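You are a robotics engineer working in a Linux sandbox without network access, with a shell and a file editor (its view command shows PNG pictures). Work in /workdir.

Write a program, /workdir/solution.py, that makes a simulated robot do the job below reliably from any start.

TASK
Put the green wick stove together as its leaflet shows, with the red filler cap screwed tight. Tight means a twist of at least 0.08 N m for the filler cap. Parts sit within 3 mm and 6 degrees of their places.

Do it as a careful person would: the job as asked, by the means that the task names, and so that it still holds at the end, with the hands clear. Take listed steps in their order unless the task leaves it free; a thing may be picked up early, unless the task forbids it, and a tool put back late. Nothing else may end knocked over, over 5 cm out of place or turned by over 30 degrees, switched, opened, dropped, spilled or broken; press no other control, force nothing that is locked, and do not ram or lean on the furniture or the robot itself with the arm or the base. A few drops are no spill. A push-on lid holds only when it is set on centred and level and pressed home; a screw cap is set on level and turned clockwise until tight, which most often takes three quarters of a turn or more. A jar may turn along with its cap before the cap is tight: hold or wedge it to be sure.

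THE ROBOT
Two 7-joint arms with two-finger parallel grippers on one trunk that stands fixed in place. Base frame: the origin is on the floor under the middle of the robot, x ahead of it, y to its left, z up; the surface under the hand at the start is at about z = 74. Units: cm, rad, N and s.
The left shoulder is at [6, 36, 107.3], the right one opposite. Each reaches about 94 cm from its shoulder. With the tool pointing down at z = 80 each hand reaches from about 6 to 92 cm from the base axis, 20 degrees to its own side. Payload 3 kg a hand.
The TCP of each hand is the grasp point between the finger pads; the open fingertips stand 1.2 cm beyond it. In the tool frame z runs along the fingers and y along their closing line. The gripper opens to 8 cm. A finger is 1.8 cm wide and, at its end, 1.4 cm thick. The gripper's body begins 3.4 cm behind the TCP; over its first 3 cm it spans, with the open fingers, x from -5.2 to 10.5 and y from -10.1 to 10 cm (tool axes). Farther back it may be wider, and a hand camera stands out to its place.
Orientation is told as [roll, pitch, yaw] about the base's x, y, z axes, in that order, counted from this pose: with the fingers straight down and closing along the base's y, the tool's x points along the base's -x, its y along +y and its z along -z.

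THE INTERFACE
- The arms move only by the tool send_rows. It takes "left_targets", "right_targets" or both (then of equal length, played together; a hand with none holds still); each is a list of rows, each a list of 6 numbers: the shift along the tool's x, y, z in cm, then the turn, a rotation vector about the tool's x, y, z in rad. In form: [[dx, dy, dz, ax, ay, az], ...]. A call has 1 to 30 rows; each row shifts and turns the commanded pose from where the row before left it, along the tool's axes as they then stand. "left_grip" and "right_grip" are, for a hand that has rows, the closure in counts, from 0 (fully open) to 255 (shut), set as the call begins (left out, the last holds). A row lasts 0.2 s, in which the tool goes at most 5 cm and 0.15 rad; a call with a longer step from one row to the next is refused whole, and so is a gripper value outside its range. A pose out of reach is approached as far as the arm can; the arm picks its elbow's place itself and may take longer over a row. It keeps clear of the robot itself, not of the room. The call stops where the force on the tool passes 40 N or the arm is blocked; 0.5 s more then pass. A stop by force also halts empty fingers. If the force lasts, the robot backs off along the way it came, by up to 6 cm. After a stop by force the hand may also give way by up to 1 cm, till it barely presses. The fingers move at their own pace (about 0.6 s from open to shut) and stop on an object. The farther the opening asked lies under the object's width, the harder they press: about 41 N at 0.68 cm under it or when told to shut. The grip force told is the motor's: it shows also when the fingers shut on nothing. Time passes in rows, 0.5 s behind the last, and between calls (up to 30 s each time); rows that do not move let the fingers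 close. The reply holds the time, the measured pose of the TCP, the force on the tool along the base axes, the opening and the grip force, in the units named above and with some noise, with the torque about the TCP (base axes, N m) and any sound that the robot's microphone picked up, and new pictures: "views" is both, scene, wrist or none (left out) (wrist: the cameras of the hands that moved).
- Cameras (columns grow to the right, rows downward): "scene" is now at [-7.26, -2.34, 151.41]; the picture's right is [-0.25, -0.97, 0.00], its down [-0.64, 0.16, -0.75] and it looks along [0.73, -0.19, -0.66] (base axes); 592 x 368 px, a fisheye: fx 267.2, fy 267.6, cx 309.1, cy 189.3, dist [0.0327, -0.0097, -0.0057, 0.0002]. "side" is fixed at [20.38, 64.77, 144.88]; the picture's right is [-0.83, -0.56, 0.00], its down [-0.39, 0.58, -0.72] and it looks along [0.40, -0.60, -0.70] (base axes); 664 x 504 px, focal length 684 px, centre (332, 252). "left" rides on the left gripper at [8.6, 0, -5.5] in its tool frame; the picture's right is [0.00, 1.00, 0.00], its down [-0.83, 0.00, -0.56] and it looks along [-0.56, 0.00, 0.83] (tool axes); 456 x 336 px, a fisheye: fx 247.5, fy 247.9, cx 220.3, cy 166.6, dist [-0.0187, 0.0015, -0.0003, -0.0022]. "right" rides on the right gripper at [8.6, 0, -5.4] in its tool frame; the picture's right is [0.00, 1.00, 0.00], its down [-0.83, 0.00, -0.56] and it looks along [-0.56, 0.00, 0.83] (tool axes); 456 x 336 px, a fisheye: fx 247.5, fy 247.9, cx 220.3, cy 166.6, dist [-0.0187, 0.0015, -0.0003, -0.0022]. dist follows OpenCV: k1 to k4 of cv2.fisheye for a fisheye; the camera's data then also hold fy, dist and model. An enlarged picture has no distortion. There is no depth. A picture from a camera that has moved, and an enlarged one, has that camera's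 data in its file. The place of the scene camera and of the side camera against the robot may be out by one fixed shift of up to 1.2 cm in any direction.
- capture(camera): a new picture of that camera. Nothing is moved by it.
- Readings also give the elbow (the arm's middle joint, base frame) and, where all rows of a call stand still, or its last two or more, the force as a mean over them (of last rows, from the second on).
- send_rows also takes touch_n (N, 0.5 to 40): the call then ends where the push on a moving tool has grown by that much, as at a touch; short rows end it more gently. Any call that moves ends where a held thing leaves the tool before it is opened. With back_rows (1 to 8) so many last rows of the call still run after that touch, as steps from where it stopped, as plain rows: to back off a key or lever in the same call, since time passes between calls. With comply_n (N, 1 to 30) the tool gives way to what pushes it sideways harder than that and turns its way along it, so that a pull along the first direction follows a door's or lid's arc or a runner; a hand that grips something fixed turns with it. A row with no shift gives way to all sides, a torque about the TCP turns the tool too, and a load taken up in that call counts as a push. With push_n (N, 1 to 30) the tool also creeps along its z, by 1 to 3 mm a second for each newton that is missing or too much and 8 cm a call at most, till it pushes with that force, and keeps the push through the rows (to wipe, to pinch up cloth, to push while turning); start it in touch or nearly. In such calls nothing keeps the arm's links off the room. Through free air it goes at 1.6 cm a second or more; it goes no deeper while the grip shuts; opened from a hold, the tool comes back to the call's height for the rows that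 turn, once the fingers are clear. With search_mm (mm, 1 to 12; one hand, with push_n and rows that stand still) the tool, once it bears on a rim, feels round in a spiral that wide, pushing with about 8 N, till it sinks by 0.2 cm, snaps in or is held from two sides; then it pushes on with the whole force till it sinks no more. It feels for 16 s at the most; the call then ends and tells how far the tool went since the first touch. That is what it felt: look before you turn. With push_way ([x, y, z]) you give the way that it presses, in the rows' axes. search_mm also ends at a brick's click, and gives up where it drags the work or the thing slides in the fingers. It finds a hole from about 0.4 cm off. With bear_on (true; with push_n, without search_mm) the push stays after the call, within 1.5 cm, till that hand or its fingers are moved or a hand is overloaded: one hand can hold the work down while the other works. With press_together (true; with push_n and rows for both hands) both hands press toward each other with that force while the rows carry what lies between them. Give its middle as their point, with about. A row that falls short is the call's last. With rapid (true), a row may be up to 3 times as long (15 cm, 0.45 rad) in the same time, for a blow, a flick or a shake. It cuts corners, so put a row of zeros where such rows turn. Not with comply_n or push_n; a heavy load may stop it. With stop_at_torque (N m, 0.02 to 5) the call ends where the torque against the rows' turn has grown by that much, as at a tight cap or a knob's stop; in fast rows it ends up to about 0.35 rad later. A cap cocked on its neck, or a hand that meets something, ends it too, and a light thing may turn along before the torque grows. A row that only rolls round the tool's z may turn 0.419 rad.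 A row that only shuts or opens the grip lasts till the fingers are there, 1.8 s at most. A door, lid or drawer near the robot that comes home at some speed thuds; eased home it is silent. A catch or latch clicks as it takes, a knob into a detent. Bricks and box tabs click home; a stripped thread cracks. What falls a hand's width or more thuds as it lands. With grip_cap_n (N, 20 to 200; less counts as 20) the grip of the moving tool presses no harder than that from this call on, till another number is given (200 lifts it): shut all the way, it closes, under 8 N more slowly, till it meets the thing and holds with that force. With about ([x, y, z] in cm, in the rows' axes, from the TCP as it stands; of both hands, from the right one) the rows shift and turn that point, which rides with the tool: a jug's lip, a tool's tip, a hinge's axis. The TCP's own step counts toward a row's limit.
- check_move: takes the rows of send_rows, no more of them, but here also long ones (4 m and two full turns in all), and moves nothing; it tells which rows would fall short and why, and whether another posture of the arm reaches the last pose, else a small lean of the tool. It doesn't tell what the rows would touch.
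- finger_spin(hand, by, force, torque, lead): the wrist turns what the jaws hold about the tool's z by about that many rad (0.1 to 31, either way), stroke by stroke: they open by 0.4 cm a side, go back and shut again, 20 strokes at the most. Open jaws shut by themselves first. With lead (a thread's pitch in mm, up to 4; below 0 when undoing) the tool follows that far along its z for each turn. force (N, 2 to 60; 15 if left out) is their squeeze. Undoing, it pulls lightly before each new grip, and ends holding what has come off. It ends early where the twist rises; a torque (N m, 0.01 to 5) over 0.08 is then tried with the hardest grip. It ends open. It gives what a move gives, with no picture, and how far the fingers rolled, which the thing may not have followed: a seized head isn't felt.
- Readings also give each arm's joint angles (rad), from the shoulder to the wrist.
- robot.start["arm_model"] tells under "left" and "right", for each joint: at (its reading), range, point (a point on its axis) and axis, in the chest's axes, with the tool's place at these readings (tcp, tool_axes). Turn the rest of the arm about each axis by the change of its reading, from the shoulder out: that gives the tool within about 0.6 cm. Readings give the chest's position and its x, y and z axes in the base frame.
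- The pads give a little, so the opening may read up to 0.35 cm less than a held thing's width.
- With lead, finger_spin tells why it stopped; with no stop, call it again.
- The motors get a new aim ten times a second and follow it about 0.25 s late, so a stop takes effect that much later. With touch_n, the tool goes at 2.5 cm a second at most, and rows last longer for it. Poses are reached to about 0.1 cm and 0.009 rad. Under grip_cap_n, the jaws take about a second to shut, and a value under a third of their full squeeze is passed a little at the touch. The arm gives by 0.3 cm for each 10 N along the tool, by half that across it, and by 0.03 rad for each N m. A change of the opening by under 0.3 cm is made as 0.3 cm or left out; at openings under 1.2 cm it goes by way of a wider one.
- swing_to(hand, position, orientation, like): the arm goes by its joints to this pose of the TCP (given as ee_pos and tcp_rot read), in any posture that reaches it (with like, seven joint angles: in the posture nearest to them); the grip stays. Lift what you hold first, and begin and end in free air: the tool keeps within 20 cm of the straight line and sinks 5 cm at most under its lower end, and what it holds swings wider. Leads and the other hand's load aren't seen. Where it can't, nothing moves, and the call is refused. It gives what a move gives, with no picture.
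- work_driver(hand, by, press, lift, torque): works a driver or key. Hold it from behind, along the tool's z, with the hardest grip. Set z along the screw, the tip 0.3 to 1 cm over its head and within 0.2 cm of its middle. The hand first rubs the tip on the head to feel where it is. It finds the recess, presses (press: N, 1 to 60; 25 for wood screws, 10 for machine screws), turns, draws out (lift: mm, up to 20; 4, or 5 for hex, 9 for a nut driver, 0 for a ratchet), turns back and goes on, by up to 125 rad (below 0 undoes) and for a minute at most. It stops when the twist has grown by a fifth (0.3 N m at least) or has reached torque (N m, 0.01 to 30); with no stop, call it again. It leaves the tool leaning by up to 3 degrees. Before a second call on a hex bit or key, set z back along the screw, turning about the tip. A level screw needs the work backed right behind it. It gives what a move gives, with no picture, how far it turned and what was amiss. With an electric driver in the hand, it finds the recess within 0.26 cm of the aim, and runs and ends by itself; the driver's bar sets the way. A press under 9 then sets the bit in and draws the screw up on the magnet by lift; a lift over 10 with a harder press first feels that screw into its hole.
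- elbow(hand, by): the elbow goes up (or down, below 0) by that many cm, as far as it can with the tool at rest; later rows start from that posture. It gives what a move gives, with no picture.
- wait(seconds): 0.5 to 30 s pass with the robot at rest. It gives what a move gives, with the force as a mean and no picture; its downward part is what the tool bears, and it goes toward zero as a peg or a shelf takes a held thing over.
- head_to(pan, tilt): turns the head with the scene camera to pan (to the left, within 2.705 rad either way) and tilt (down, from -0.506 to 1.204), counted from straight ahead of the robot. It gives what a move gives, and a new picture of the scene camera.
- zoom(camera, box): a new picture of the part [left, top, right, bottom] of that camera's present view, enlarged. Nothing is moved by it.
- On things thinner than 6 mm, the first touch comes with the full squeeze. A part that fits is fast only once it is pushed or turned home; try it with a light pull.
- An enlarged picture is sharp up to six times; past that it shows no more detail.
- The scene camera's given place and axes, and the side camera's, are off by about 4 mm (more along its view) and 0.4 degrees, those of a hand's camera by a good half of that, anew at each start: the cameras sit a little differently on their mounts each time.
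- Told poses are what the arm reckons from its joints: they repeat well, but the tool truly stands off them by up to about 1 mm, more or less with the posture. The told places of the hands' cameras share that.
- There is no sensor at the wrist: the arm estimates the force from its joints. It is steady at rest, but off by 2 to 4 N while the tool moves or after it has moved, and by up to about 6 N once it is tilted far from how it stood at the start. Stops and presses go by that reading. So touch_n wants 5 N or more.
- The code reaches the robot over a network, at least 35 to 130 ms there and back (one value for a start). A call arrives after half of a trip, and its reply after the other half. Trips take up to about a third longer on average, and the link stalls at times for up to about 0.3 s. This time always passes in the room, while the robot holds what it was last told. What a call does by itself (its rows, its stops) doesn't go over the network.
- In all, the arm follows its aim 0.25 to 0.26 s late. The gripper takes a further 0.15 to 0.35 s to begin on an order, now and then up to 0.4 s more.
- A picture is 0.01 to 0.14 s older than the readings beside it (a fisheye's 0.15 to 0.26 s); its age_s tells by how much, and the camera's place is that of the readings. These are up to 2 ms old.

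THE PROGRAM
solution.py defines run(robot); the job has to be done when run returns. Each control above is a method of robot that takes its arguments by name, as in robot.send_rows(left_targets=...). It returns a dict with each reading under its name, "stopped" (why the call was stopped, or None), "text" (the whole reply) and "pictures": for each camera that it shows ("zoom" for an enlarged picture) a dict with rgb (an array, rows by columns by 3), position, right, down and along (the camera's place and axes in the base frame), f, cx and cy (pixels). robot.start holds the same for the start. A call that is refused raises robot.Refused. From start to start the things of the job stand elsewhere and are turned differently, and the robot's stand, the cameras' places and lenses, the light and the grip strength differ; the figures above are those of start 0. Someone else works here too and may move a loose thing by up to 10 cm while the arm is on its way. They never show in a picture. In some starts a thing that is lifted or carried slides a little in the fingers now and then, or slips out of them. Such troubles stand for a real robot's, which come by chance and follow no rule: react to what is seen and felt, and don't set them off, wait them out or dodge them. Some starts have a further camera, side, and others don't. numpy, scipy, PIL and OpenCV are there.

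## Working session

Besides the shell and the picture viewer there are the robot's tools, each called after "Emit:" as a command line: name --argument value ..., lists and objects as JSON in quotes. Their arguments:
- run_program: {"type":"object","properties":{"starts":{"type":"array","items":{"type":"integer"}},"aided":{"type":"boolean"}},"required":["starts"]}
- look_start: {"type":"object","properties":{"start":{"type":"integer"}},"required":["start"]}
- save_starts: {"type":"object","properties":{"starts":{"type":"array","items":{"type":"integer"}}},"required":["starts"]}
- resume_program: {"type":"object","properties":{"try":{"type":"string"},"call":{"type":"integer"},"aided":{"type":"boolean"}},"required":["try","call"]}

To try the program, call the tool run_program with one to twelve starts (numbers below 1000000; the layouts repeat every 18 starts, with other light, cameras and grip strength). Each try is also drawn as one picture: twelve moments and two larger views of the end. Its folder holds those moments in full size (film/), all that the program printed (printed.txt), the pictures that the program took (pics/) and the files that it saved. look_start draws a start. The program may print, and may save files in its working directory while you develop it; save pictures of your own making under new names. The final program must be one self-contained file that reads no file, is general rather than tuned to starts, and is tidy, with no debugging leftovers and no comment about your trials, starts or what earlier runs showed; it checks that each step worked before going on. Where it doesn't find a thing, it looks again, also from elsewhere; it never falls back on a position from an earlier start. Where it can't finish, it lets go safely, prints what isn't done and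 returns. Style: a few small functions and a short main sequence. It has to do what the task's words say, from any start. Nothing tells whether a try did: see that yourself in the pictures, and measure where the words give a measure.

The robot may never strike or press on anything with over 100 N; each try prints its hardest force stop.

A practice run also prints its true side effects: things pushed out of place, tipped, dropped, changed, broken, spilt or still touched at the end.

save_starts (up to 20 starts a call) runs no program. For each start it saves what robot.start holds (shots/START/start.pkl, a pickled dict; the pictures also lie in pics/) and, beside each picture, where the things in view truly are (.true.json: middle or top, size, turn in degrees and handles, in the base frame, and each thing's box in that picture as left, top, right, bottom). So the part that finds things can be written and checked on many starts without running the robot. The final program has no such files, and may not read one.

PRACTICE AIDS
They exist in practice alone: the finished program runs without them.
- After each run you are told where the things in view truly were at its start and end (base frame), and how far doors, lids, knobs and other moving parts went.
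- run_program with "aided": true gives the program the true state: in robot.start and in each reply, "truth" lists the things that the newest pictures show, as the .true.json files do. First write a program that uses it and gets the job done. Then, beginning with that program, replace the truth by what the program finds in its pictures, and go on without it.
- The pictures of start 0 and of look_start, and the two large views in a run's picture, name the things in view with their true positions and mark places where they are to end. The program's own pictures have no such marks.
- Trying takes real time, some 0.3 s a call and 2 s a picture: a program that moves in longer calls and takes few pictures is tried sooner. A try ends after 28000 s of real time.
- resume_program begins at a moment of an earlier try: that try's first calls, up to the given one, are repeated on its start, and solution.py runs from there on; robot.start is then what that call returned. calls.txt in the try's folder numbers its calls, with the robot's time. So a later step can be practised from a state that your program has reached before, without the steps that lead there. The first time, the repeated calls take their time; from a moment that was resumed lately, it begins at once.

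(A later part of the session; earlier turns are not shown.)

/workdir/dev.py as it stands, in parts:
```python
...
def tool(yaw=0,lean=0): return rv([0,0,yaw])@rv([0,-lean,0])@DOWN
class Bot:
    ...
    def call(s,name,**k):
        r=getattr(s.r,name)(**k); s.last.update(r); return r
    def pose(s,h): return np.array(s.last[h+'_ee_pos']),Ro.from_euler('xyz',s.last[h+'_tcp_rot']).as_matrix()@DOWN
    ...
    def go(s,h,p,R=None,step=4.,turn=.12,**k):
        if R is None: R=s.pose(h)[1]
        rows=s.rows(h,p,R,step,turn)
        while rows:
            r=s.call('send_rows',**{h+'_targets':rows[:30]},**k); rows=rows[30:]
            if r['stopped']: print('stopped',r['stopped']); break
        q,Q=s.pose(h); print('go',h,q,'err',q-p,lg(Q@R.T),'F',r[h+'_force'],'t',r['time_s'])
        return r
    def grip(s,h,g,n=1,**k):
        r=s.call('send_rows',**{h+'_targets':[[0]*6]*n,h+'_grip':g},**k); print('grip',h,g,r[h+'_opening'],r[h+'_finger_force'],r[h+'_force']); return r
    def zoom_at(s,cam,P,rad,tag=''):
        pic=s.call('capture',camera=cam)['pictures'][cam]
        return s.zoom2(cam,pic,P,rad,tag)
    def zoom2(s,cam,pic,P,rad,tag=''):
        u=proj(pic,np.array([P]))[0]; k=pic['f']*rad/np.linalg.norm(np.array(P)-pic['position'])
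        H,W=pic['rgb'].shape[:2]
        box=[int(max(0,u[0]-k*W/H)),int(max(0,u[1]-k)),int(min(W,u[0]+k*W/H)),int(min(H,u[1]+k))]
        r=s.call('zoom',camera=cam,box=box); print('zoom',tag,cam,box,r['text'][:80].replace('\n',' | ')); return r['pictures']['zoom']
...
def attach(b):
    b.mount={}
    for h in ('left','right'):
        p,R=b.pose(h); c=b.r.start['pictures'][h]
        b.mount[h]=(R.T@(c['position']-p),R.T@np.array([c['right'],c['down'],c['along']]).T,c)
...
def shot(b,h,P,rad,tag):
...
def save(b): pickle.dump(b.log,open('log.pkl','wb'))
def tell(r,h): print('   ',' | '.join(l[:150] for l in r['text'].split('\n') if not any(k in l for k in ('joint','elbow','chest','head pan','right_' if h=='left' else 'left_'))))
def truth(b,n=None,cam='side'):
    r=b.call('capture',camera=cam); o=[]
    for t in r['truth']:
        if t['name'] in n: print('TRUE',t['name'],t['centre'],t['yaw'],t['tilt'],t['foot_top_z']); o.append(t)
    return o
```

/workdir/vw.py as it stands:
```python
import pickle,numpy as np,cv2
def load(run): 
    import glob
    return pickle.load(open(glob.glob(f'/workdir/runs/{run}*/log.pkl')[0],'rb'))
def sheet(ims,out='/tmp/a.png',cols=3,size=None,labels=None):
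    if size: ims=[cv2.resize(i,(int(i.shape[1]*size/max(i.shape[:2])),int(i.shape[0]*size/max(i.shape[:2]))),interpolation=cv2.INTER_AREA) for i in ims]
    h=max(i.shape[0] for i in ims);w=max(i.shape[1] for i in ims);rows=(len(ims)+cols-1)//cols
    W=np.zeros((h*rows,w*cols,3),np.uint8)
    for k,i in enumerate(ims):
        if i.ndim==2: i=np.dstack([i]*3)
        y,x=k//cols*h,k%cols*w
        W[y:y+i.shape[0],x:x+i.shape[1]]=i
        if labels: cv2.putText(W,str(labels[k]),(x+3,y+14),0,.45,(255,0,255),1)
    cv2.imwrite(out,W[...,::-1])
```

View /tmp/a.png

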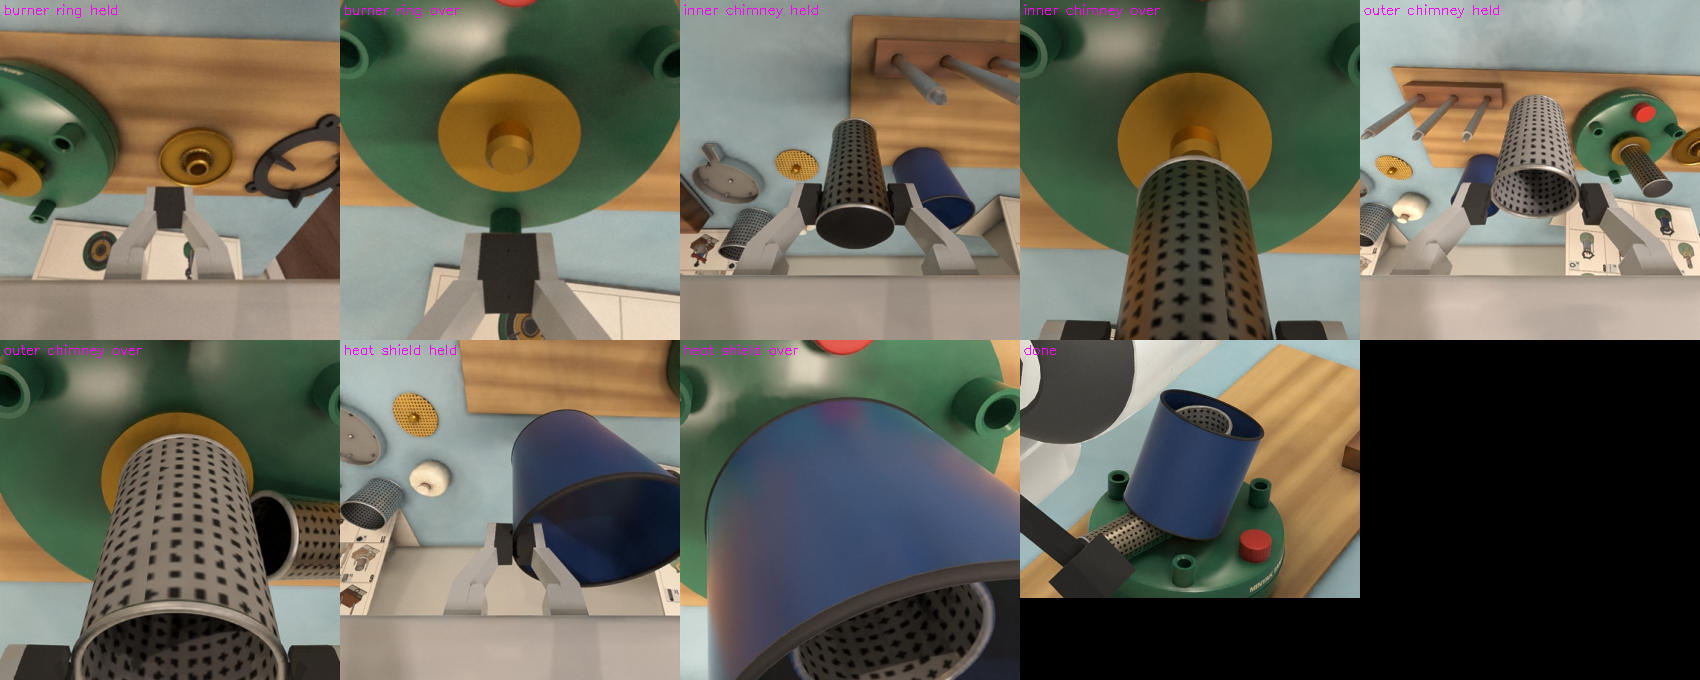

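```bash
cd /workdir; sed -n 52,64p runs/007_start0/printed.txt | cut -c1-150; ls runs/007_start0/film; ls runs/007_start0/pics | grep png | tr '\n' ' '; sed -n 55,70p runs/007_start0/calls.txt
```

```text
go right [ 45.95 -22.34  99.99] err [-0.05 -0.01 -0.11] [0.002 0.004 0.003] F [-0.1, -0.6, -2.4] t 168.6
TRUE outer chimney [46.3, -22.2, 94.4] 152.0 4 [89.6, 99.2]
go right [ 57.38  -4.47 100.3 ] err [0.19 0.   0.15] [-0.003 -0.004 -0.   ] F [1.1, -1.2, -2.5] t 170.9
go right [ 57.08  -4.5  100.1 ] err [-0.11 -0.03 -0.05] [-0.003 -0.004 -0.   ] F [1.9, 0.1, -2.1] t 171.7
TRUE outer chimney [57.4, -4.4, 94.5] 152.0 3 [89.8, 99.3]
go right [57.25 -4.44 92.43] err [ 0.06  0.03 -0.02] [ 0.005 -0.005  0.   ] F [0.7, -1.1, -0.8] t 175.5
stopped stopped in row 3 (right hand): the force on the tool changed by as much as was asked; the commanded pose now lies on the row's line, as far al
go right [57.26 -4.43 92.42] err [0.07 0.04 3.17] [ 0.003 -0.002  0.   ] F [0.0, -0.8, -0.7] t 176.8
foot 9.769999999999996
TRUE stove base [57.1, -4.4, 79.3] -92.0 0 [74.9, 83.7]
TRUE outer chimney [57.6, -4.3, 86.9] 152.0 3 [82.1, 91.6]
grip right 0 7.99 0.2 [-0.2, -0.8, -0.9]
go right [57.27 -4.56 95.48] err [ 0.03 -0.09  0.08] [ 0.005  0.004 -0.002] F [0.3, -1.0, -0.9] t 179.5
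00_0s.png
01_11s.png
02_35s.png
03_102s.png
04_109s.png
05_122s.png
06_130s.png
07_145s.png
08_154s.png
09_176s.png
10_186s.png
11_204s.png
035_left.png 036_right.png 037_side.png 051_side.png 052_zoom.png 055_side.png 056_zoom.png 059_side.png 063_side.png 073_side.png 074_zoom.png 077_side.png 078_zoom.png 081_side.png 085_side.png 093_side.png 094_zoom.png 097_side.png 100_zoom.png 102_side.png 106_side.png 114_side.png 115_zoom.png 118_side.png 121_zoom.png 123_side.png 127_side.png 128_zoom.png 55 137.4 s send_rows
56 138.7 s send_rows
57 140.7 s send_rows
58 142.7 s send_rows
59 143.8 s send_rows
60 145.1 s send_rows
61 145.1 s capture
62 145.2 s zoom
63 148.8 s send_rows
64 149.5 s send_rows
65 149.6 s capture
66 149.6 s zoom
67 154.3 s send_rows
68 154.4 s capture
69 156.0 s send_rows
70 157.1 s send_rows
```

```bash
cd /workdir; cat > solution.py <<'E'
import sys,os; sys.path.insert(0,'/workdir')
from dev import *
def run(robot):
    b=Bot(robot)
    b.mount={}
    for h in ('left','right'):
        c=b.call('capture',camera=h)['pictures'][h]; p,R=b.pose(h)
        b.mount[h]=(R.T@(c['position']-p),R.T@np.array([c['right'],c['down'],c['along']]).T,c)
    robot.start['pictures']['side']=b.call('capture',camera='side')['pictures']['side']
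    B=np.array([57.13,-4.47,74.9]); a=-.035
    def near(name,p,cam): 
        return min(truth(b,[name],cam),key=lambda t:np.linalg.norm(np.array(t['centre'][:2])-p[:2]))
    def put(h,name,c,B,tcpz,seat,over,grip0,off=np.zeros(3),yaw=0,yaw2=None,grip1=None,coff=np.zeros(3),push=None):
        R=tool(yaw); P=np.array([c[0],c[1],74.9+tcpz])+off
        b.go(h,[P[0],P[1],102],R,**{h+'_grip':grip0}); b.go(h,P+[0,0,3],R)
        c=np.array(near(name,c,h)['centre'])+coff; P2=np.array([c[0],c[1],74.9+tcpz])+off
        if np.linalg.norm(P2-P)>.5: b.go(h,P+[0,0,8],R); b.go(h,P2+[0,0,8],R); b.go(h,P2+[0,0,3],R); P=P2
        b.go(h,P,R,step=.5,touch_n=8)
        b.grip(h,255,n=5)
        b.go(h,b.pose(h)[0]+[0,0,4],R,step=1);b.go(h,[P[0],P[1],B[2]+over+tcpz+3],R); near(name,P,h)
        shot(b,h,b.pose(h)[0]+[0,0,-3],8,name+' held')
        R2=tool(yaw if yaw2 is None else yaw2); z0=R2@R.T@(off+[0,0,tcpz])
        b.go(h,B+z0+[0,0,over+3],R2,step=3); b.go(h,B+z0+[0,0,over+3],R2); t=near(name,B,h)
        z0=b.pose(h)[0]-[t['centre'][0]+coff[0],t['centre'][1]+coff[1],t['foot_top_z'][0]]; print('hold',z0)
        b.go(h,B+z0+[0,0,over],R2)
        if over-seat>4: b.go(h,B+z0+[0,0,seat+2.2],R2,step=.5,touch_n=6)
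        shot(b,h,B+[0,0,seat+2],6,name+' over')
        r=b.go(h,B+z0+[0,0,seat-1],R2,step=.25,touch_n=6); print('foot',b.pose(h)[0][2]-z0[2]-B[2]); near(name,B,h)
        if push:
            r=b.call('send_rows',**{h+'_targets':[[0]*6]*8},push_n=push,search_mm=3); tell(r,h); near(name,B,h)
        b.grip(h,grip1 or grip0,n=3); b.go(h,b.pose(h)[0]+[0,0,3],R2,step=1); b.go(h,b.pose(h)[0]+[0,0,8],R2); truth(b,[name,'stove base'])
    put('left','burner ring',np.array([53.3,12.05]),B,2.7,7.2,10.5,90,yaw=-1.5,yaw2=0)
    b.go('left',[50,35,105],tool(0))
    put('right','inner chimney',np.array([53.4,-47]),B,6.5,7.6,11.5,60)
    put('right','outer chimney',np.array([46,-22.33]),B,7.2,7.6,17.5,0)
    put('right','heat shield',np.array([68.83,-34.07]),B,10.3,7.6,18,170,off=np.array([0,-4.8,0]),grip1=215)
    shot(b,'side',B+[0,0,12],12,'done')
    for k,c in enumerate([[48.8,-30.3],[48.7,-36.1],[48.5,-41.9]]):
        an=a+[0,2,1][k]*2*np.pi/3 if k else a
        S=B+8*np.array([np.cos(an),np.sin(an),0])
        b.go('right',b.pose('right')[0]*[1,1,0]+[0,0,112])
        put('right','stove leg',np.array(c),S,12.8,5,21,140,yaw=1.57,yaw2=[0,.5,-.5][k],push=15 if k==0 else None)
    b.go('right',[45,-40,112],tool(0))
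    truth(b,['stove leg'])
    shot(b,'side',B+[0,0,12],12,'done')
    save(b)
E
```

```text
(no output)
```

Emit:
resume_program --try "006_start0" --call 28 --aided true

```text
start 0: the program ran to its end; ended at 319 s after 161 calls; force stops 0; side effects: none; picture: runs/008_start0/film.png
truly, at the start (base frame, cm): stove base middle [57.4, -4.5, 79.3], turned -91.0 degrees; burner ring middle [53.3, 12.1, 76.1], turned -91.0 degrees; inner chimney middle [53.4, -47.0, 79.1], turned 24.0 degrees; outer chimney middle [46.0, -22.4, 79.5], turned 165.0 degrees; heat shield middle [68.8, -34.1, 80.1], turned -82.0 degrees; stove leg middle [48.8, -30.3, 82.5], turned -91.0 degrees; stove leg middle [48.7, -36.1, 82.5], turned -91.0 degrees; stove leg middle [48.5, -41.9, 82.5], turned -91.0 degrees; pan support middle [62.0, 32.6, 76.1], turned 94.0 degrees; filler cap middle [48.2, 23.7, 75.7], turned 125.0 degrees; stove parts board middle [57.4, -4.5, 75.8], turned -91.0 degrees; stove leaflet middle [92.4, 6.3, 87.3], turned -102.0 degrees; sieve disc middle [69.5, -58.5, 75.0], turned -90.0 degrees
truly, at the end (base frame, cm): stove base middle [57.1, -4.5, 79.3], turned -92.0 degrees; burner ring middle [57.2, -4.5, 83.3], turned -8.0 degrees; inner chimney middle [57.1, -4.5, 86.7], turned 24.0 degrees; outer chimney middle [57.2, -4.4, 87.1], turned 165.0 degrees; heat shield middle [57.1, -4.5, 87.7], turned -81.0 degrees; stove leg middle [65.1, -4.7, 87.5], turned 177.0 degrees; stove leg middle [52.9, -11.3, 87.5], turned -154.0 degrees; stove leg middle [53.1, 2.6, 87.5], turned 149.0 degrees; pan support middle [62.0, 32.6, 76.1], turned 94.0 degrees; filler cap middle [49.7, -4.2, 80.8], turned -166.0 degrees
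 0 [79.9, 95.1]
TRUE stove leg [52.9, -11.3, 87.5] -154.0 0 [79.9, 95.1]
TRUE stove leg [48.5, -41.9, 82.5] -91.0 0 [74.9, 90.1]
go right [ 48.58 -41.89  87.65] err [ 0.08  0.01 -0.05] [ 0.     0.002 -0.001] F [0.0, -1.2, 0.1] t 292.7
grip right 255 1.19 40.9 [-0.1, -0.6, 0.1]
go right [ 48.56 -41.93  91.71] err [-0.03 -0.04  0.06] [ 0.     0.002 -0.001] F [-0.8, 0.5, -1.1] t 296.1
go right [ 48.42 -42.   111.7 ] err [-0.08 -0.1   0.  ] [ 0.     0.002 -0.001] F [-0.2, -1.2, -1.6] t 297.6
TRUE stove leg [65.1, -4.7, 87.5] 177.0 0 [79.9, 95.1]
TRUE stove leg [52.9, -11.3, 87.5] -154.0 0 [79.9, 95.1]
TRUE stove leg [48.4, -42.0, 106.5] -92.0 0 [98.9, 114.1]
go right [ 53.53   2.61 111.87] err [0.155 0.016 0.17 ] [ 0.002 -0.003 -0.003] F [-0.5, 0.3, -1.3] t 301.9
go right [ 53.32   2.62 111.76] err [-0.055  0.026  0.06 ] [ 0.003 -0.004 -0.001] F [0.5, 1.2, -0.7] t 302.6
TRUE stove leg [65.1, -4.7, 87.5] 177.0 0 [79.9, 95.1]
TRUE stove leg [52.9, -11.3, 87.5] -154.0 0 [79.9, 95.1]
TRUE stove leg [53.3, 2.6, 106.6] 149.0 0 [99.0, 114.2]
hold [ 0.02  0.02 12.76]
go right [ 53.35   2.68 108.7 ] err [-0.045  0.066  0.04 ] [ 0.003 -0.004 -0.001] F [-1.3, 0.5, -0.1] t 303.5
go right [53.37  2.59 94.89] err [-0.025 -0.024  0.03 ] [ 0.001  0.002 -0.001] F [0.5, -0.3, -0.3] t 309.6
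stopped stopped in row 12 (right hand): the force on the tool changed by as much as was asked; the commanded pose now lies on the row's line, as far along as the tool got
go right [53.37  2.57 92.64] err [-0.025 -0.044  0.98 ] [ 0.001  0.002 -0.001] F [-1.5, 0.2, -0.6] t 312.6
foot 4.97999999999999
TRUE stove leg [65.1, -4.7, 87.5] 177.0 0 [79.9, 95.1]
TRUE stove leg [52.9, -11.3, 87.5] -154.0 0 [79.9, 95.1]
TRUE stove leg [53.4, 2.5, 87.5] 149.0 0 [79.9, 95.1]
grip right 140 3.6 0.1 [-1.6, 0.2, -0.7]
go right [53.36  2.54 95.59] err [-0.01 -0.03 -0.05] [-0.007  0.002 -0.001] F [-1.4, 0.2, -1.3] t 315.2
go right [ 53.39   2.52 103.65] err [ 0.03 -0.02  0.06] [ 0.001  0.002 -0.001] F [1.7, 1.4, -1.8] t 316.2
TRUE stove base [57.1, -4.5, 79.3] -92.0 0 [74.9, 83.7]
TRUE stove leg [65.1, -4.7, 87.5] 177.0 0 [79.9, 95.1]
TRUE stove leg [52.9, -11.3, 87.5] -154.0 0 [79.9, 95.1]
TRUE stove leg [53.1, 2.6, 87.5] 149.0 2 [79.9, 95.1]
go right [ 45.15 -39.96 111.95] err [ 0.15  0.04 -0.05] [ 0.007 -0.007  0.009] F [0.4, 1.7, -1.5] t 319.2
TRUE stove leg [65.1, -4.7, 87.5] 177.0 0 [79.9, 95.1]
TRUE stove leg [52.9, -11.3, 87.5] -154.0 0 [79.9, 95.1]
TRUE stove leg [53.1, 2.6, 87.5] 149.0 2 [79.9, 95.1]
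```

```bash
cd /workdir; grep -v '^go' runs/008_start0/printed.txt | cut -c1-330 | sed 's/the force on the tool changed.*//' | uniq; python3 - <<'E'
from geo import *
L=load('008'); sheet([z['rgb'] for z in L],cols=6,size=290,labels=[z['tag'] for z in L])
E
```

```text
TRUE burner ring [61.0, 15.8, 76.1] -93.0 0 [74.9, 77.3]
grip left 255 3.1 40.6 [0.5, -1.0, -0.1]
TRUE burner ring [61.0, 16.0, 89.5] -93.0 1 [88.2, 90.8]
TRUE burner ring [57.0, -4.5, 89.6] -8.0 0 [88.3, 90.8]
hold [ 0.07 -0.05  2.79]
stopped stopped in row 17 (left hand): 
foot 7.1499999999999915
TRUE burner ring [57.2, -4.5, 83.3] -7.0 0 [82.1, 84.5]
grip left 90 5.18 0.0 [0.7, -1.2, -0.5]
TRUE stove base [57.1, -4.5, 79.3] -92.0 0 [74.9, 83.7]
TRUE burner ring [57.2, -4.5, 83.3] -7.0 0 [82.1, 84.5]
TRUE inner chimney [53.4, -47.0, 79.1] 24.0 0 [74.9, 83.4]
grip right 255 3.99 40.9 [-1.0, 0.5, 0.6]
TRUE inner chimney [53.4, -47.0, 93.6] 24.0 0 [89.4, 97.9]
TRUE inner chimney [57.2, -4.4, 93.6] 24.0 0 [89.3, 97.8]
hold [-0.13 -0.03  6.58]
stopped stopped in row 18 (right hand): 
foot 7.549999999999997
TRUE inner chimney [57.2, -4.6, 86.8] 24.0 0 [82.5, 91.0]
grip right 60 6.07 0.0 [0.0, -0.5, -0.9]
TRUE stove base [57.1, -4.5, 79.3] -92.0 0 [74.9, 83.7]
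TRUE inner chimney [57.1, -4.5, 86.7] 24.0 0 [82.5, 91.0]
TRUE outer chimney [46.0, -22.3, 79.5] 165.0 0 [74.9, 84.1]
grip right 255 5.78 40.3 [-0.7, -0.7, 0.2]
TRUE outer chimney [45.8, -22.4, 100.1] 165.0 0 [95.4, 104.7]
TRUE outer chimney [57.0, -4.6, 100.0] 165.0 0 [95.4, 104.6]
hold [0.13 0.07 7.19]
stopped stopped in row 11 (right hand): 
foot 7.609999999999999
TRUE outer chimney [57.2, -4.4, 87.1] 165.0 0 [82.5, 91.7]
grip right 0 7.99 0.1 [0.4, -0.8, 0.4]
TRUE stove base [57.1, -4.5, 79.3] -92.0 0 [74.9, 83.7]
TRUE outer chimney [57.2, -4.4, 87.1] 165.0 0 [82.5, 91.7]
TRUE heat shield [68.8, -34.1, 80.1] -82.0 0 [74.9, 85.3]
grip right 255 0.26 40.9 [-0.9, 1.2, 0.4]
TRUE heat shield [68.7, -34.2, 101.1] -81.0 0 [95.8, 106.3]
TRUE heat shield [57.1, -4.6, 101.0] -82.0 0 [95.7, 106.2]
hold [ 0.06 -4.74 10.5 ]
stopped stopped in row 13 (right hand): 
foot 7.489999999999995
TRUE heat shield [57.2, -4.5, 87.7] -81.0 0 [82.5, 92.9]
grip right 215 1.25 0.1 [-0.5, -1.1, -0.6]
TRUE stove base [57.1, -4.5, 79.3] -92.0 0 [74.9, 83.7]
TRUE heat shield [57.1, -4.5, 87.7] -81.0 0 [82.5, 92.9]
TRUE stove leg [48.8, -30.3, 82.5] -91.0 0 [74.9, 90.1]
TRUE stove leg [48.7, -36.1, 82.5] -91.0 0 [74.9, 90.1]
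TRUE stove leg [48.5, -41.9, 82.5] -91.0 0 [74.9, 90.1]
grip right 255 1.19 40.3 [-1.2, -0.3, -1.3]
TRUE stove leg [48.8, -30.3, 106.6] -91.0 1 [99.0, 114.2]
TRUE stove leg [48.7, -36.1, 82.5] -91.0 0 [74.9, 90.1]
TRUE stove leg [48.5, -41.9, 82.5] -91.0 0 [74.9, 90.1]
TRUE stove leg [65.2, -4.8, 106.6] 179.0 0 [99.0, 114.2]
TRUE stove leg [48.7, -36.1, 82.5] -91.0 0 [74.9, 90.1]
TRUE stove leg [48.5, -41.9, 82.5] -91.0 0 [74.9, 90.1]
hold [-0.03  0.01 12.7 ]
stopped stopped in row 13 (right hand): 
foot 5.009999999999991
TRUE stove leg [65.1, -4.7, 87.5] 179.0 0 [79.9, 95.1]
TRUE stove leg [48.7, -36.1, 82.5] -91.0 0 [74.9, 90.1]
TRUE stove leg [48.5, -41.9, 82.5] -91.0 0 [74.9, 90.1]
    time_s: 251.7 | right_ee_pos: [65.21, -5.0, 92.52] | right_tcp_rot: [0.012, -0.004, -0.021] | right_force: [2.2, 1.4, 5.4] | right_mean force: [-0.56, 0.12, 6.44] | right_moment: [0.47, -0.04, -0.04] | right_opening: 1.19 | right_finger_force: 41.4 | the right tool went since the first touch: [0.06, -0.28, -0.07]
TRUE stove leg [65.2, -4.9, 87.5] 177.0 2 [79.9, 95.1]
TRUE stove leg [48.7, -36.1, 82.5] -91.0 0 [74.9, 90.1]
TRUE stove leg [48.5, -41.9, 82.5] -91.0 0 [74.9, 90.1]
grip right 140 3.6 0.2 [1.0, -1.4, 0.2]
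TRUE stove base [57.1, -4.5, 79.3] -92.0 0 [74.9, 83.7]
TRUE stove leg [65.1, -4.7, 87.5] 177.0 0 [79.9, 95.1]
TRUE stove leg [48.7, -36.1, 82.5] -91.0 0 [74.9, 90.1]
TRUE stove leg [48.5, -41.9, 82.5] -91.0 0 [74.9, 90.1]
TRUE stove leg [65.1, -4.7, 87.5] 177.0 0 [79.9, 95.1]
TRUE stove leg [48.7, -36.1, 82.5] -91.0 0 [74.9, 90.1]
TRUE stove leg [48.5, -41.9, 82.5] -91.0 0 [74.9, 90.1]
grip right 255 1.19 40.8 [-1.2, -1.4, 0.1]
TRUE stove leg [65.1, -4.7, 87.5] 177.0 0 [79.9, 95.1]
TRUE stove leg [48.6, -36.0, 106.4] -92.0 1 [98.8, 114.1]
TRUE stove leg [48.5, -41.9, 82.5] -91.0 0 [74.9, 90.1]
TRUE stove leg [65.1, -4.7, 87.5] 177.0 0 [79.9, 95.1]
TRUE stove leg [52.9, -11.2, 106.5] -153.0 0 [98.9, 114.1]
TRUE stove leg [48.5, -41.9, 82.5] -91.0 0 [74.9, 90.1]
hold [ 0.02 -0.02 12.87]
stopped stopped in row 13 (right hand): 
foot 4.960000000000008
TRUE stove leg [65.1, -4.7, 87.5] 177.0 0 [79.9, 95.1]
TRUE stove leg [52.9, -11.3, 87.5] -154.0 0 [79.9, 95.1]
TRUE stove leg [48.5, -41.9, 82.5] -91.0 0 [74.9, 90.1]
grip right 140 3.6 0.1 [0.2, -1.4, -0.5]
TRUE stove base [57.1, -4.5, 79.3] -92.0 0 [74.9, 83.7]
TRUE stove leg [65.1, -4.7, 87.5] 177.0 0 [79.9, 95.1]
TRUE stove leg [52.9, -11.3, 87.5] -154.0 0 [79.9, 95.1]
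TRUE stove leg [48.5, -41.9, 82.5] -91.0 0 [74.9, 90.1]
TRUE stove leg [65.1, -4.7, 87.5] 177.0 0 [79.9, 95.1]
TRUE stove leg [52.9, -11.3, 87.5] -154.0 0 [79.9, 95.1]
TRUE stove leg [48.5, -41.9, 82.5] -91.0 0 [74.9, 90.1]
grip right 255 1.19 40.9 [-0.1, -0.6, 0.1]
TRUE stove leg [65.1, -4.7, 87.5] 177.0 0 [79.9, 95.1]
TRUE stove leg [52.9, -11.3, 87.5] -154.0 0 [79.9, 95.1]
TRUE stove leg [48.4, -42.0, 106.5] -92.0 0 [98.9, 114.1]
TRUE stove leg [65.1, -4.7, 87.5] 177.0 0 [79.9, 95.1]
TRUE stove leg [52.9, -11.3, 87.5] -154.0 0 [79.9, 95.1]
TRUE stove leg [53.3, 2.6, 106.6] 149.0 0 [99.0, 114.2]
hold [ 0.02  0.02 12.76]
stopped stopped in row 12 (right hand): 
foot 4.97999999999999
TRUE stove leg [65.1, -4.7, 87.5] 177.0 0 [79.9, 95.1]
TRUE stove leg [52.9, -11.3, 87.5] -154.0 0 [79.9, 95.1]
TRUE stove leg [53.4, 2.5, 87.5] 149.0 0 [79.9, 95.1]
grip right 140 3.6 0.1 [-1.6, 0.2, -0.7]
TRUE stove base [57.1, -4.5, 79.3] -92.0 0 [74.9, 83.7]
TRUE stove leg [65.1, -4.7, 87.5] 177.0 0 [79.9, 95.1]
TRUE stove leg [52.9, -11.3, 87.5] -154.0 0 [79.9, 95.1]
TRUE stove leg [53.1, 2.6, 87.5] 149.0 2 [79.9, 95.1]
TRUE stove leg [65.1, -4.7, 87.5] 177.0 0 [79.9, 95.1]
TRUE stove leg [52.9, -11.3, 87.5] -154.0 0 [79.9, 95.1]
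TRUE stove leg [53.1, 2.6, 87.5] 149.0 2 [79.9, 95.1]
```

View /tmp/a.png

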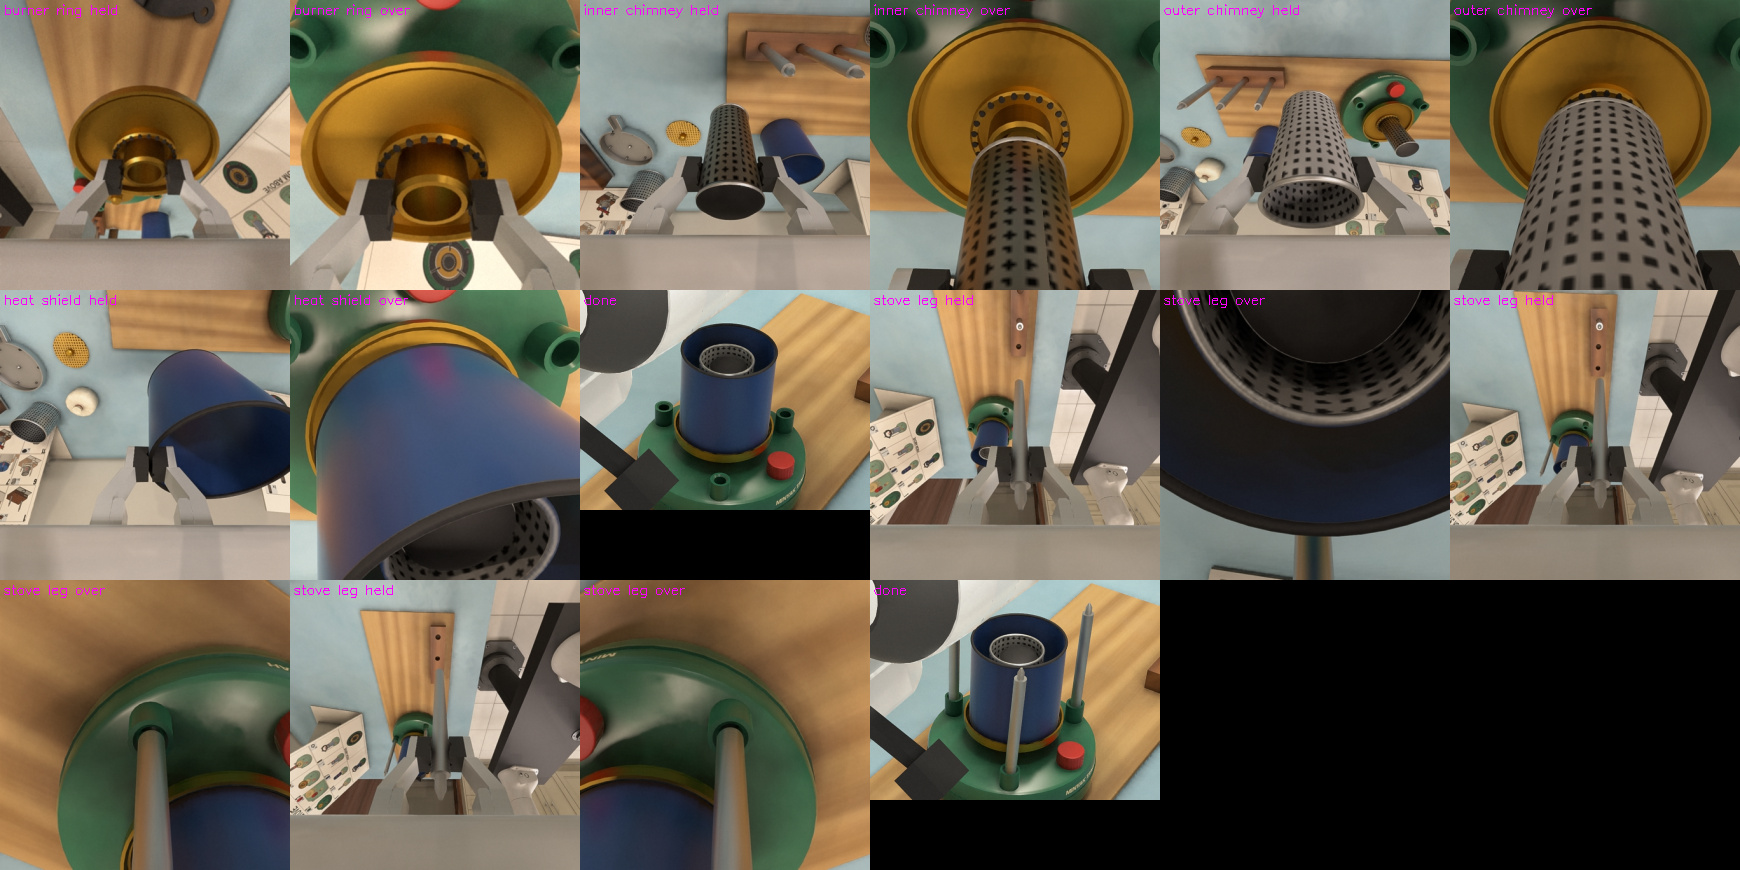

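```bash
cd /workdir; sed -i "s/q,Q=s.pose(h); print('go',h,q,'err',q-p,lg(Q@R.T),'F',r\[h+'_force'\],'t',r\['time_s'\])/q,Q=s.pose(h)/; s/if r\['stopped'\]: print('stopped',r\['stopped'\]); break/if r['stopped']: print('stopped',r['stopped'][:70],s.pose(h)[0],r[h+'_force']); break/" dev.py
cat >> dev.py <<'E'
def resume(robot):
    b=Bot(robot); b.mount={}
    for h in ('left','right'):
        c=b.call('capture',camera=h)['pictures'][h]; p,R=b.pose(h)
        b.mount[h]=(R.T@(c['position']-p),R.T@np.array([c['right'],c['down'],c['along']]).T,c)
    robot.start['pictures']['side']=b.call('capture',camera='side')['pictures']['side']
    return b
E
cat > solution.py <<'E'
import sys,os; sys.path.insert(0,'/workdir')
from dev import *
def run(robot):
    b=resume(robot); h='left'
    B=np.array([57.13,-4.47,74.9]); a=-.035
    c=np.array([62.95,32.52,74.9]); an=np.radians(124); R=tool(an-np.pi)
    P=c+[4.8*np.cos(an),4.8*np.sin(an),2.15]
    b.go(h,P+[0,0,20],R,left_grip=150); b.go(h,P+[0,0,3],R); b.go(h,P,R,step=.5,touch_n=8); b.grip(h,255,n=5)
    b.go(h,P+[0,0,3],R,step=1); b.go(h,P+[0,0,24],R); truth(b,['pan support'])
    shot(b,h,b.pose(h)[0]-R[:,0]*3,10,'held')
    R=tool(a); off=R[:,0]*4.8+[0,0,2.15]
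    b.go(h,B+off+[0,0,24],R,step=3); b.go(h,B+off+[0,0,21],R); b.go(h,B+off+[0,0,21],R); truth(b,['pan support'])
    shot(b,h,b.pose(h)[0]-R[:,0]*3,10,'over')
    shot(b,'side',B+[0,0,20],11,'over')
    b.go(h,B+off+[0,0,18],R,step=.2,touch_n=5); print('foot',b.pose(h)[0]-off-B); truth(b,['pan support','stove leg'])
    shot(b,'side',B+[0,0,20],11,'down')
    b.grip(h,190,n=3); b.go(h,b.pose(h)[0]+[0,0,4],step=1);b.go(h,b.pose(h)[0]+[-5,20,8]); truth(b,['pan support','stove leg'])
    shot(b,'side',B+[0,0,20],11,'free')
    save(b)
E
```

```text
(no output)
```

Emit:
resume_program --try "008_start0" --call 189 --aided true

```text
start 0: the program ran to its end; ended at 343 s after 25 calls; force stops 0; side effects: none; picture: runs/009_start0/film.png
truly, at the start (base frame, cm): stove base middle [57.4, -4.5, 79.3], turned -91.0 degrees; burner ring middle [53.3, 12.1, 76.1], turned -91.0 degrees; inner chimney middle [53.4, -47.0, 79.1], turned 24.0 degrees; outer chimney middle [46.0, -22.4, 79.5], turned 165.0 degrees; heat shield middle [68.8, -34.1, 80.1], turned -82.0 degrees; stove leg middle [48.8, -30.3, 82.5], turned -91.0 degrees; stove leg middle [48.7, -36.1, 82.5], turned -91.0 degrees; stove leg middle [48.5, -41.9, 82.5], turned -91.0 degrees; pan support middle [62.0, 32.6, 76.1], turned 94.0 degrees; filler cap middle [48.2, 23.7, 75.7], turned 125.0 degrees; stove parts board middle [57.4, -4.5, 75.8], turned -91.0 degrees; stove leaflet middle [92.4, 6.3, 87.3], turned -102.0 degrees; sieve disc middle [69.5, -58.5, 75.0], turned -90.0 degrees
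truly, at the end (base frame, cm): stove base middle [57.1, -4.5, 79.3], turned -92.0 degrees; burner ring middle [57.2, -4.5, 83.3], turned -7.0 degrees; inner chimney middle [57.1, -4.5, 86.7], turned 24.0 degrees; outer chimney middle [57.2, -4.4, 87.1], turned 165.0 degrees; heat shield middle [57.2, -4.5, 87.7], turned -81.0 degrees; stove leg middle [65.1, -4.7, 87.5], turned 178.0 degrees; stove leg middle [52.8, -11.3, 87.5], turned -154.0 degrees; stove leg middle [53.2, 2.5, 87.5], turned 150.0 degrees; pan support middle [56.6, -5.3, 95.1], turned 148.0 degrees; filler cap middle [49.7, -4.2, 80.8], turned -166.0 degrees; stove parts board middle [57.4, -4.5, 75.8], turned -91.0 degrees
grip left 255 0.59 40.5 [1.0, -2.0, 0.1]
TRUE pan support [62.0, 32.7, 100.2] 94.0 0 [98.9, 101.4]
TRUE pan support [56.6, -5.2, 97.1] 148.0 0 [95.9, 98.3]
stopped stopped in row 13 (left hand): the force on the tool changed by as muc [52.36 -4.31 95.98] [1.0, -0.3, -3.5]
foot [ 0.027 -0.008 18.93 ]
TRUE stove leg [65.1, -4.7, 87.5] 178.0 0 [79.9, 95.1]
TRUE stove leg [52.8, -11.3, 87.5] -154.0 1 [79.9, 95.1]
TRUE stove leg [53.3, 2.6, 87.5] 150.0 1 [79.9, 95.1]
TRUE pan support [56.5, -5.2, 95.1] 148.0 0 [93.9, 96.3]
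grip left 190 2.08 0.1 [0.9, -0.4, -1.0]
TRUE stove leg [65.1, -4.7, 87.5] 178.0 0 [79.9, 95.1]
TRUE stove leg [52.8, -11.3, 87.5] -154.0 1 [79.9, 95.1]
TRUE stove leg [53.2, 2.5, 87.5] 150.0 1 [79.9, 95.1]
TRUE pan support [56.6, -5.3, 95.1] 148.0 0 [93.9, 96.3]
```

```bash
cd /workdir; python3 - <<'E'
from geo import *
L=load('009'); sheet([z['rgb'] for z in L],cols=3,size=500,labels=[z['tag'] for z in L])
E
```

```text
(no output)
```

View /tmp/a.png

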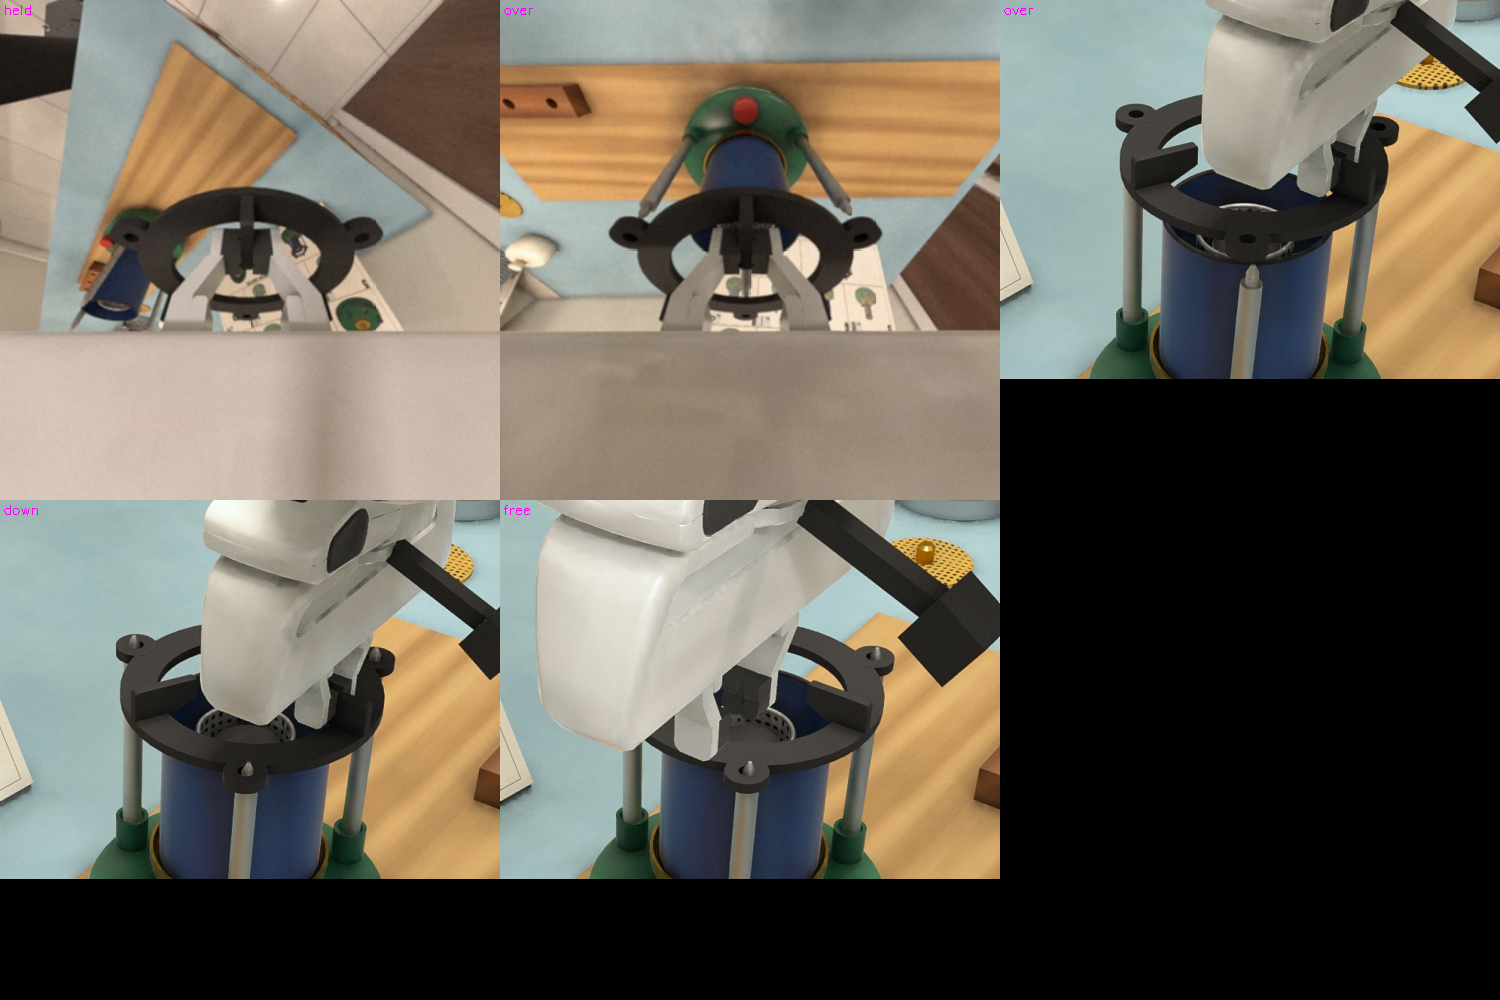

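```bash
cd /workdir; cat > solution.py <<'E'
import sys,os; sys.path.insert(0,'/workdir')
from dev import *
def run(robot):
    b=Bot(robot); attach(b)
    SH={'left':np.array([6,36,0.]),'right':np.array([6,-36,0.])}
    def park(h): 
        b.go(h,b.pose(h)[0]*[1,1,0]+[0,0,110],step=4.8); b.go(h,[36,SH[h][1]*1.4,112],tool(0),step=4.8,turn=.14)
    park('left'); park('right')
    r=b.call('head_to',pan=0,tilt=0.9); b.last_scene=r['pictures']['scene']
    z=shot(b,'scene',[58,-4,76],62,'wide'); T=r['truth']
    B=np.array([t for t in T if t['name']=='stove base'][0]['centre'])
    for dy in (-40,-5,30): T=T+shot(b,'scene',B+[2,dy,0],27,'tile')['truth']
    def view(h,P,tag,yaw,back,up,rad):
        R=tool(yaw); Q=P+R[:,0]*back+[0,0,up]
        d=(Q-SH[h])[:2]; n=np.linalg.norm(d)
        if n>76: Q[:2]-=d/n*(n-76)
        b.go(h,Q,R,step=4.8,turn=.14); b.call('wait',seconds=.5)
        return [shot(b,h,P,r,tag) for r in rad][-1]
    def az(h,P): d=P-SH[h]; return np.arctan2(d[1],d[0])
    for h in ('left','right'):
        for yaw,up in ((-1.3,16),(0,24),(1.3,16)): view(h,B+[0,0,2],'stove base',az(h,B)+yaw,0,up,[10.5])
        names=['filler cap','burner ring','pan support'] if h=='left' else ['inner chimney','outer chimney','heat shield','stove leg']
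        for n in names:
            l=[t for t in T if t['name']==n]
            if not l: print('missing',n); continue
            t=l[0]; P=np.array(t['centre']); a=az(h,P)
            z=view(h,P,n,a,2,102-P[2],[16])
            l=[t for t in z['truth'] if t['name']==n]
            if l: t=min(l,key=lambda t:np.linalg.norm(t['centre']-P)); P=np.array(t['centre'])
            rad=max(t['size'])/2+2
            if t['tilt']>60:
                for k in (0,1):
                    y=np.radians(t['yaw'])+k*np.pi; lo=-1.9 if h=='right' else -3.4
                    y=(y-a-lo)%(2*np.pi)+lo
                    if y<lo+5.3:
                        b.go(h,b.pose(h)[0],tool(a+y/2),turn=.14); view(h,P,n+' end',a+y,6,93-P[2],[rad]); b.go(h,b.pose(h)[0],tool(a+y/2),turn=.14)
            view(h,P,n,a+.9,0,94-P[2],[rad])
            b.go(h,b.pose(h)[0]*[1,1,0]+[0,0,102],step=4.8)
        park(h)
    save(b)
E
```

```text
(no output)
```

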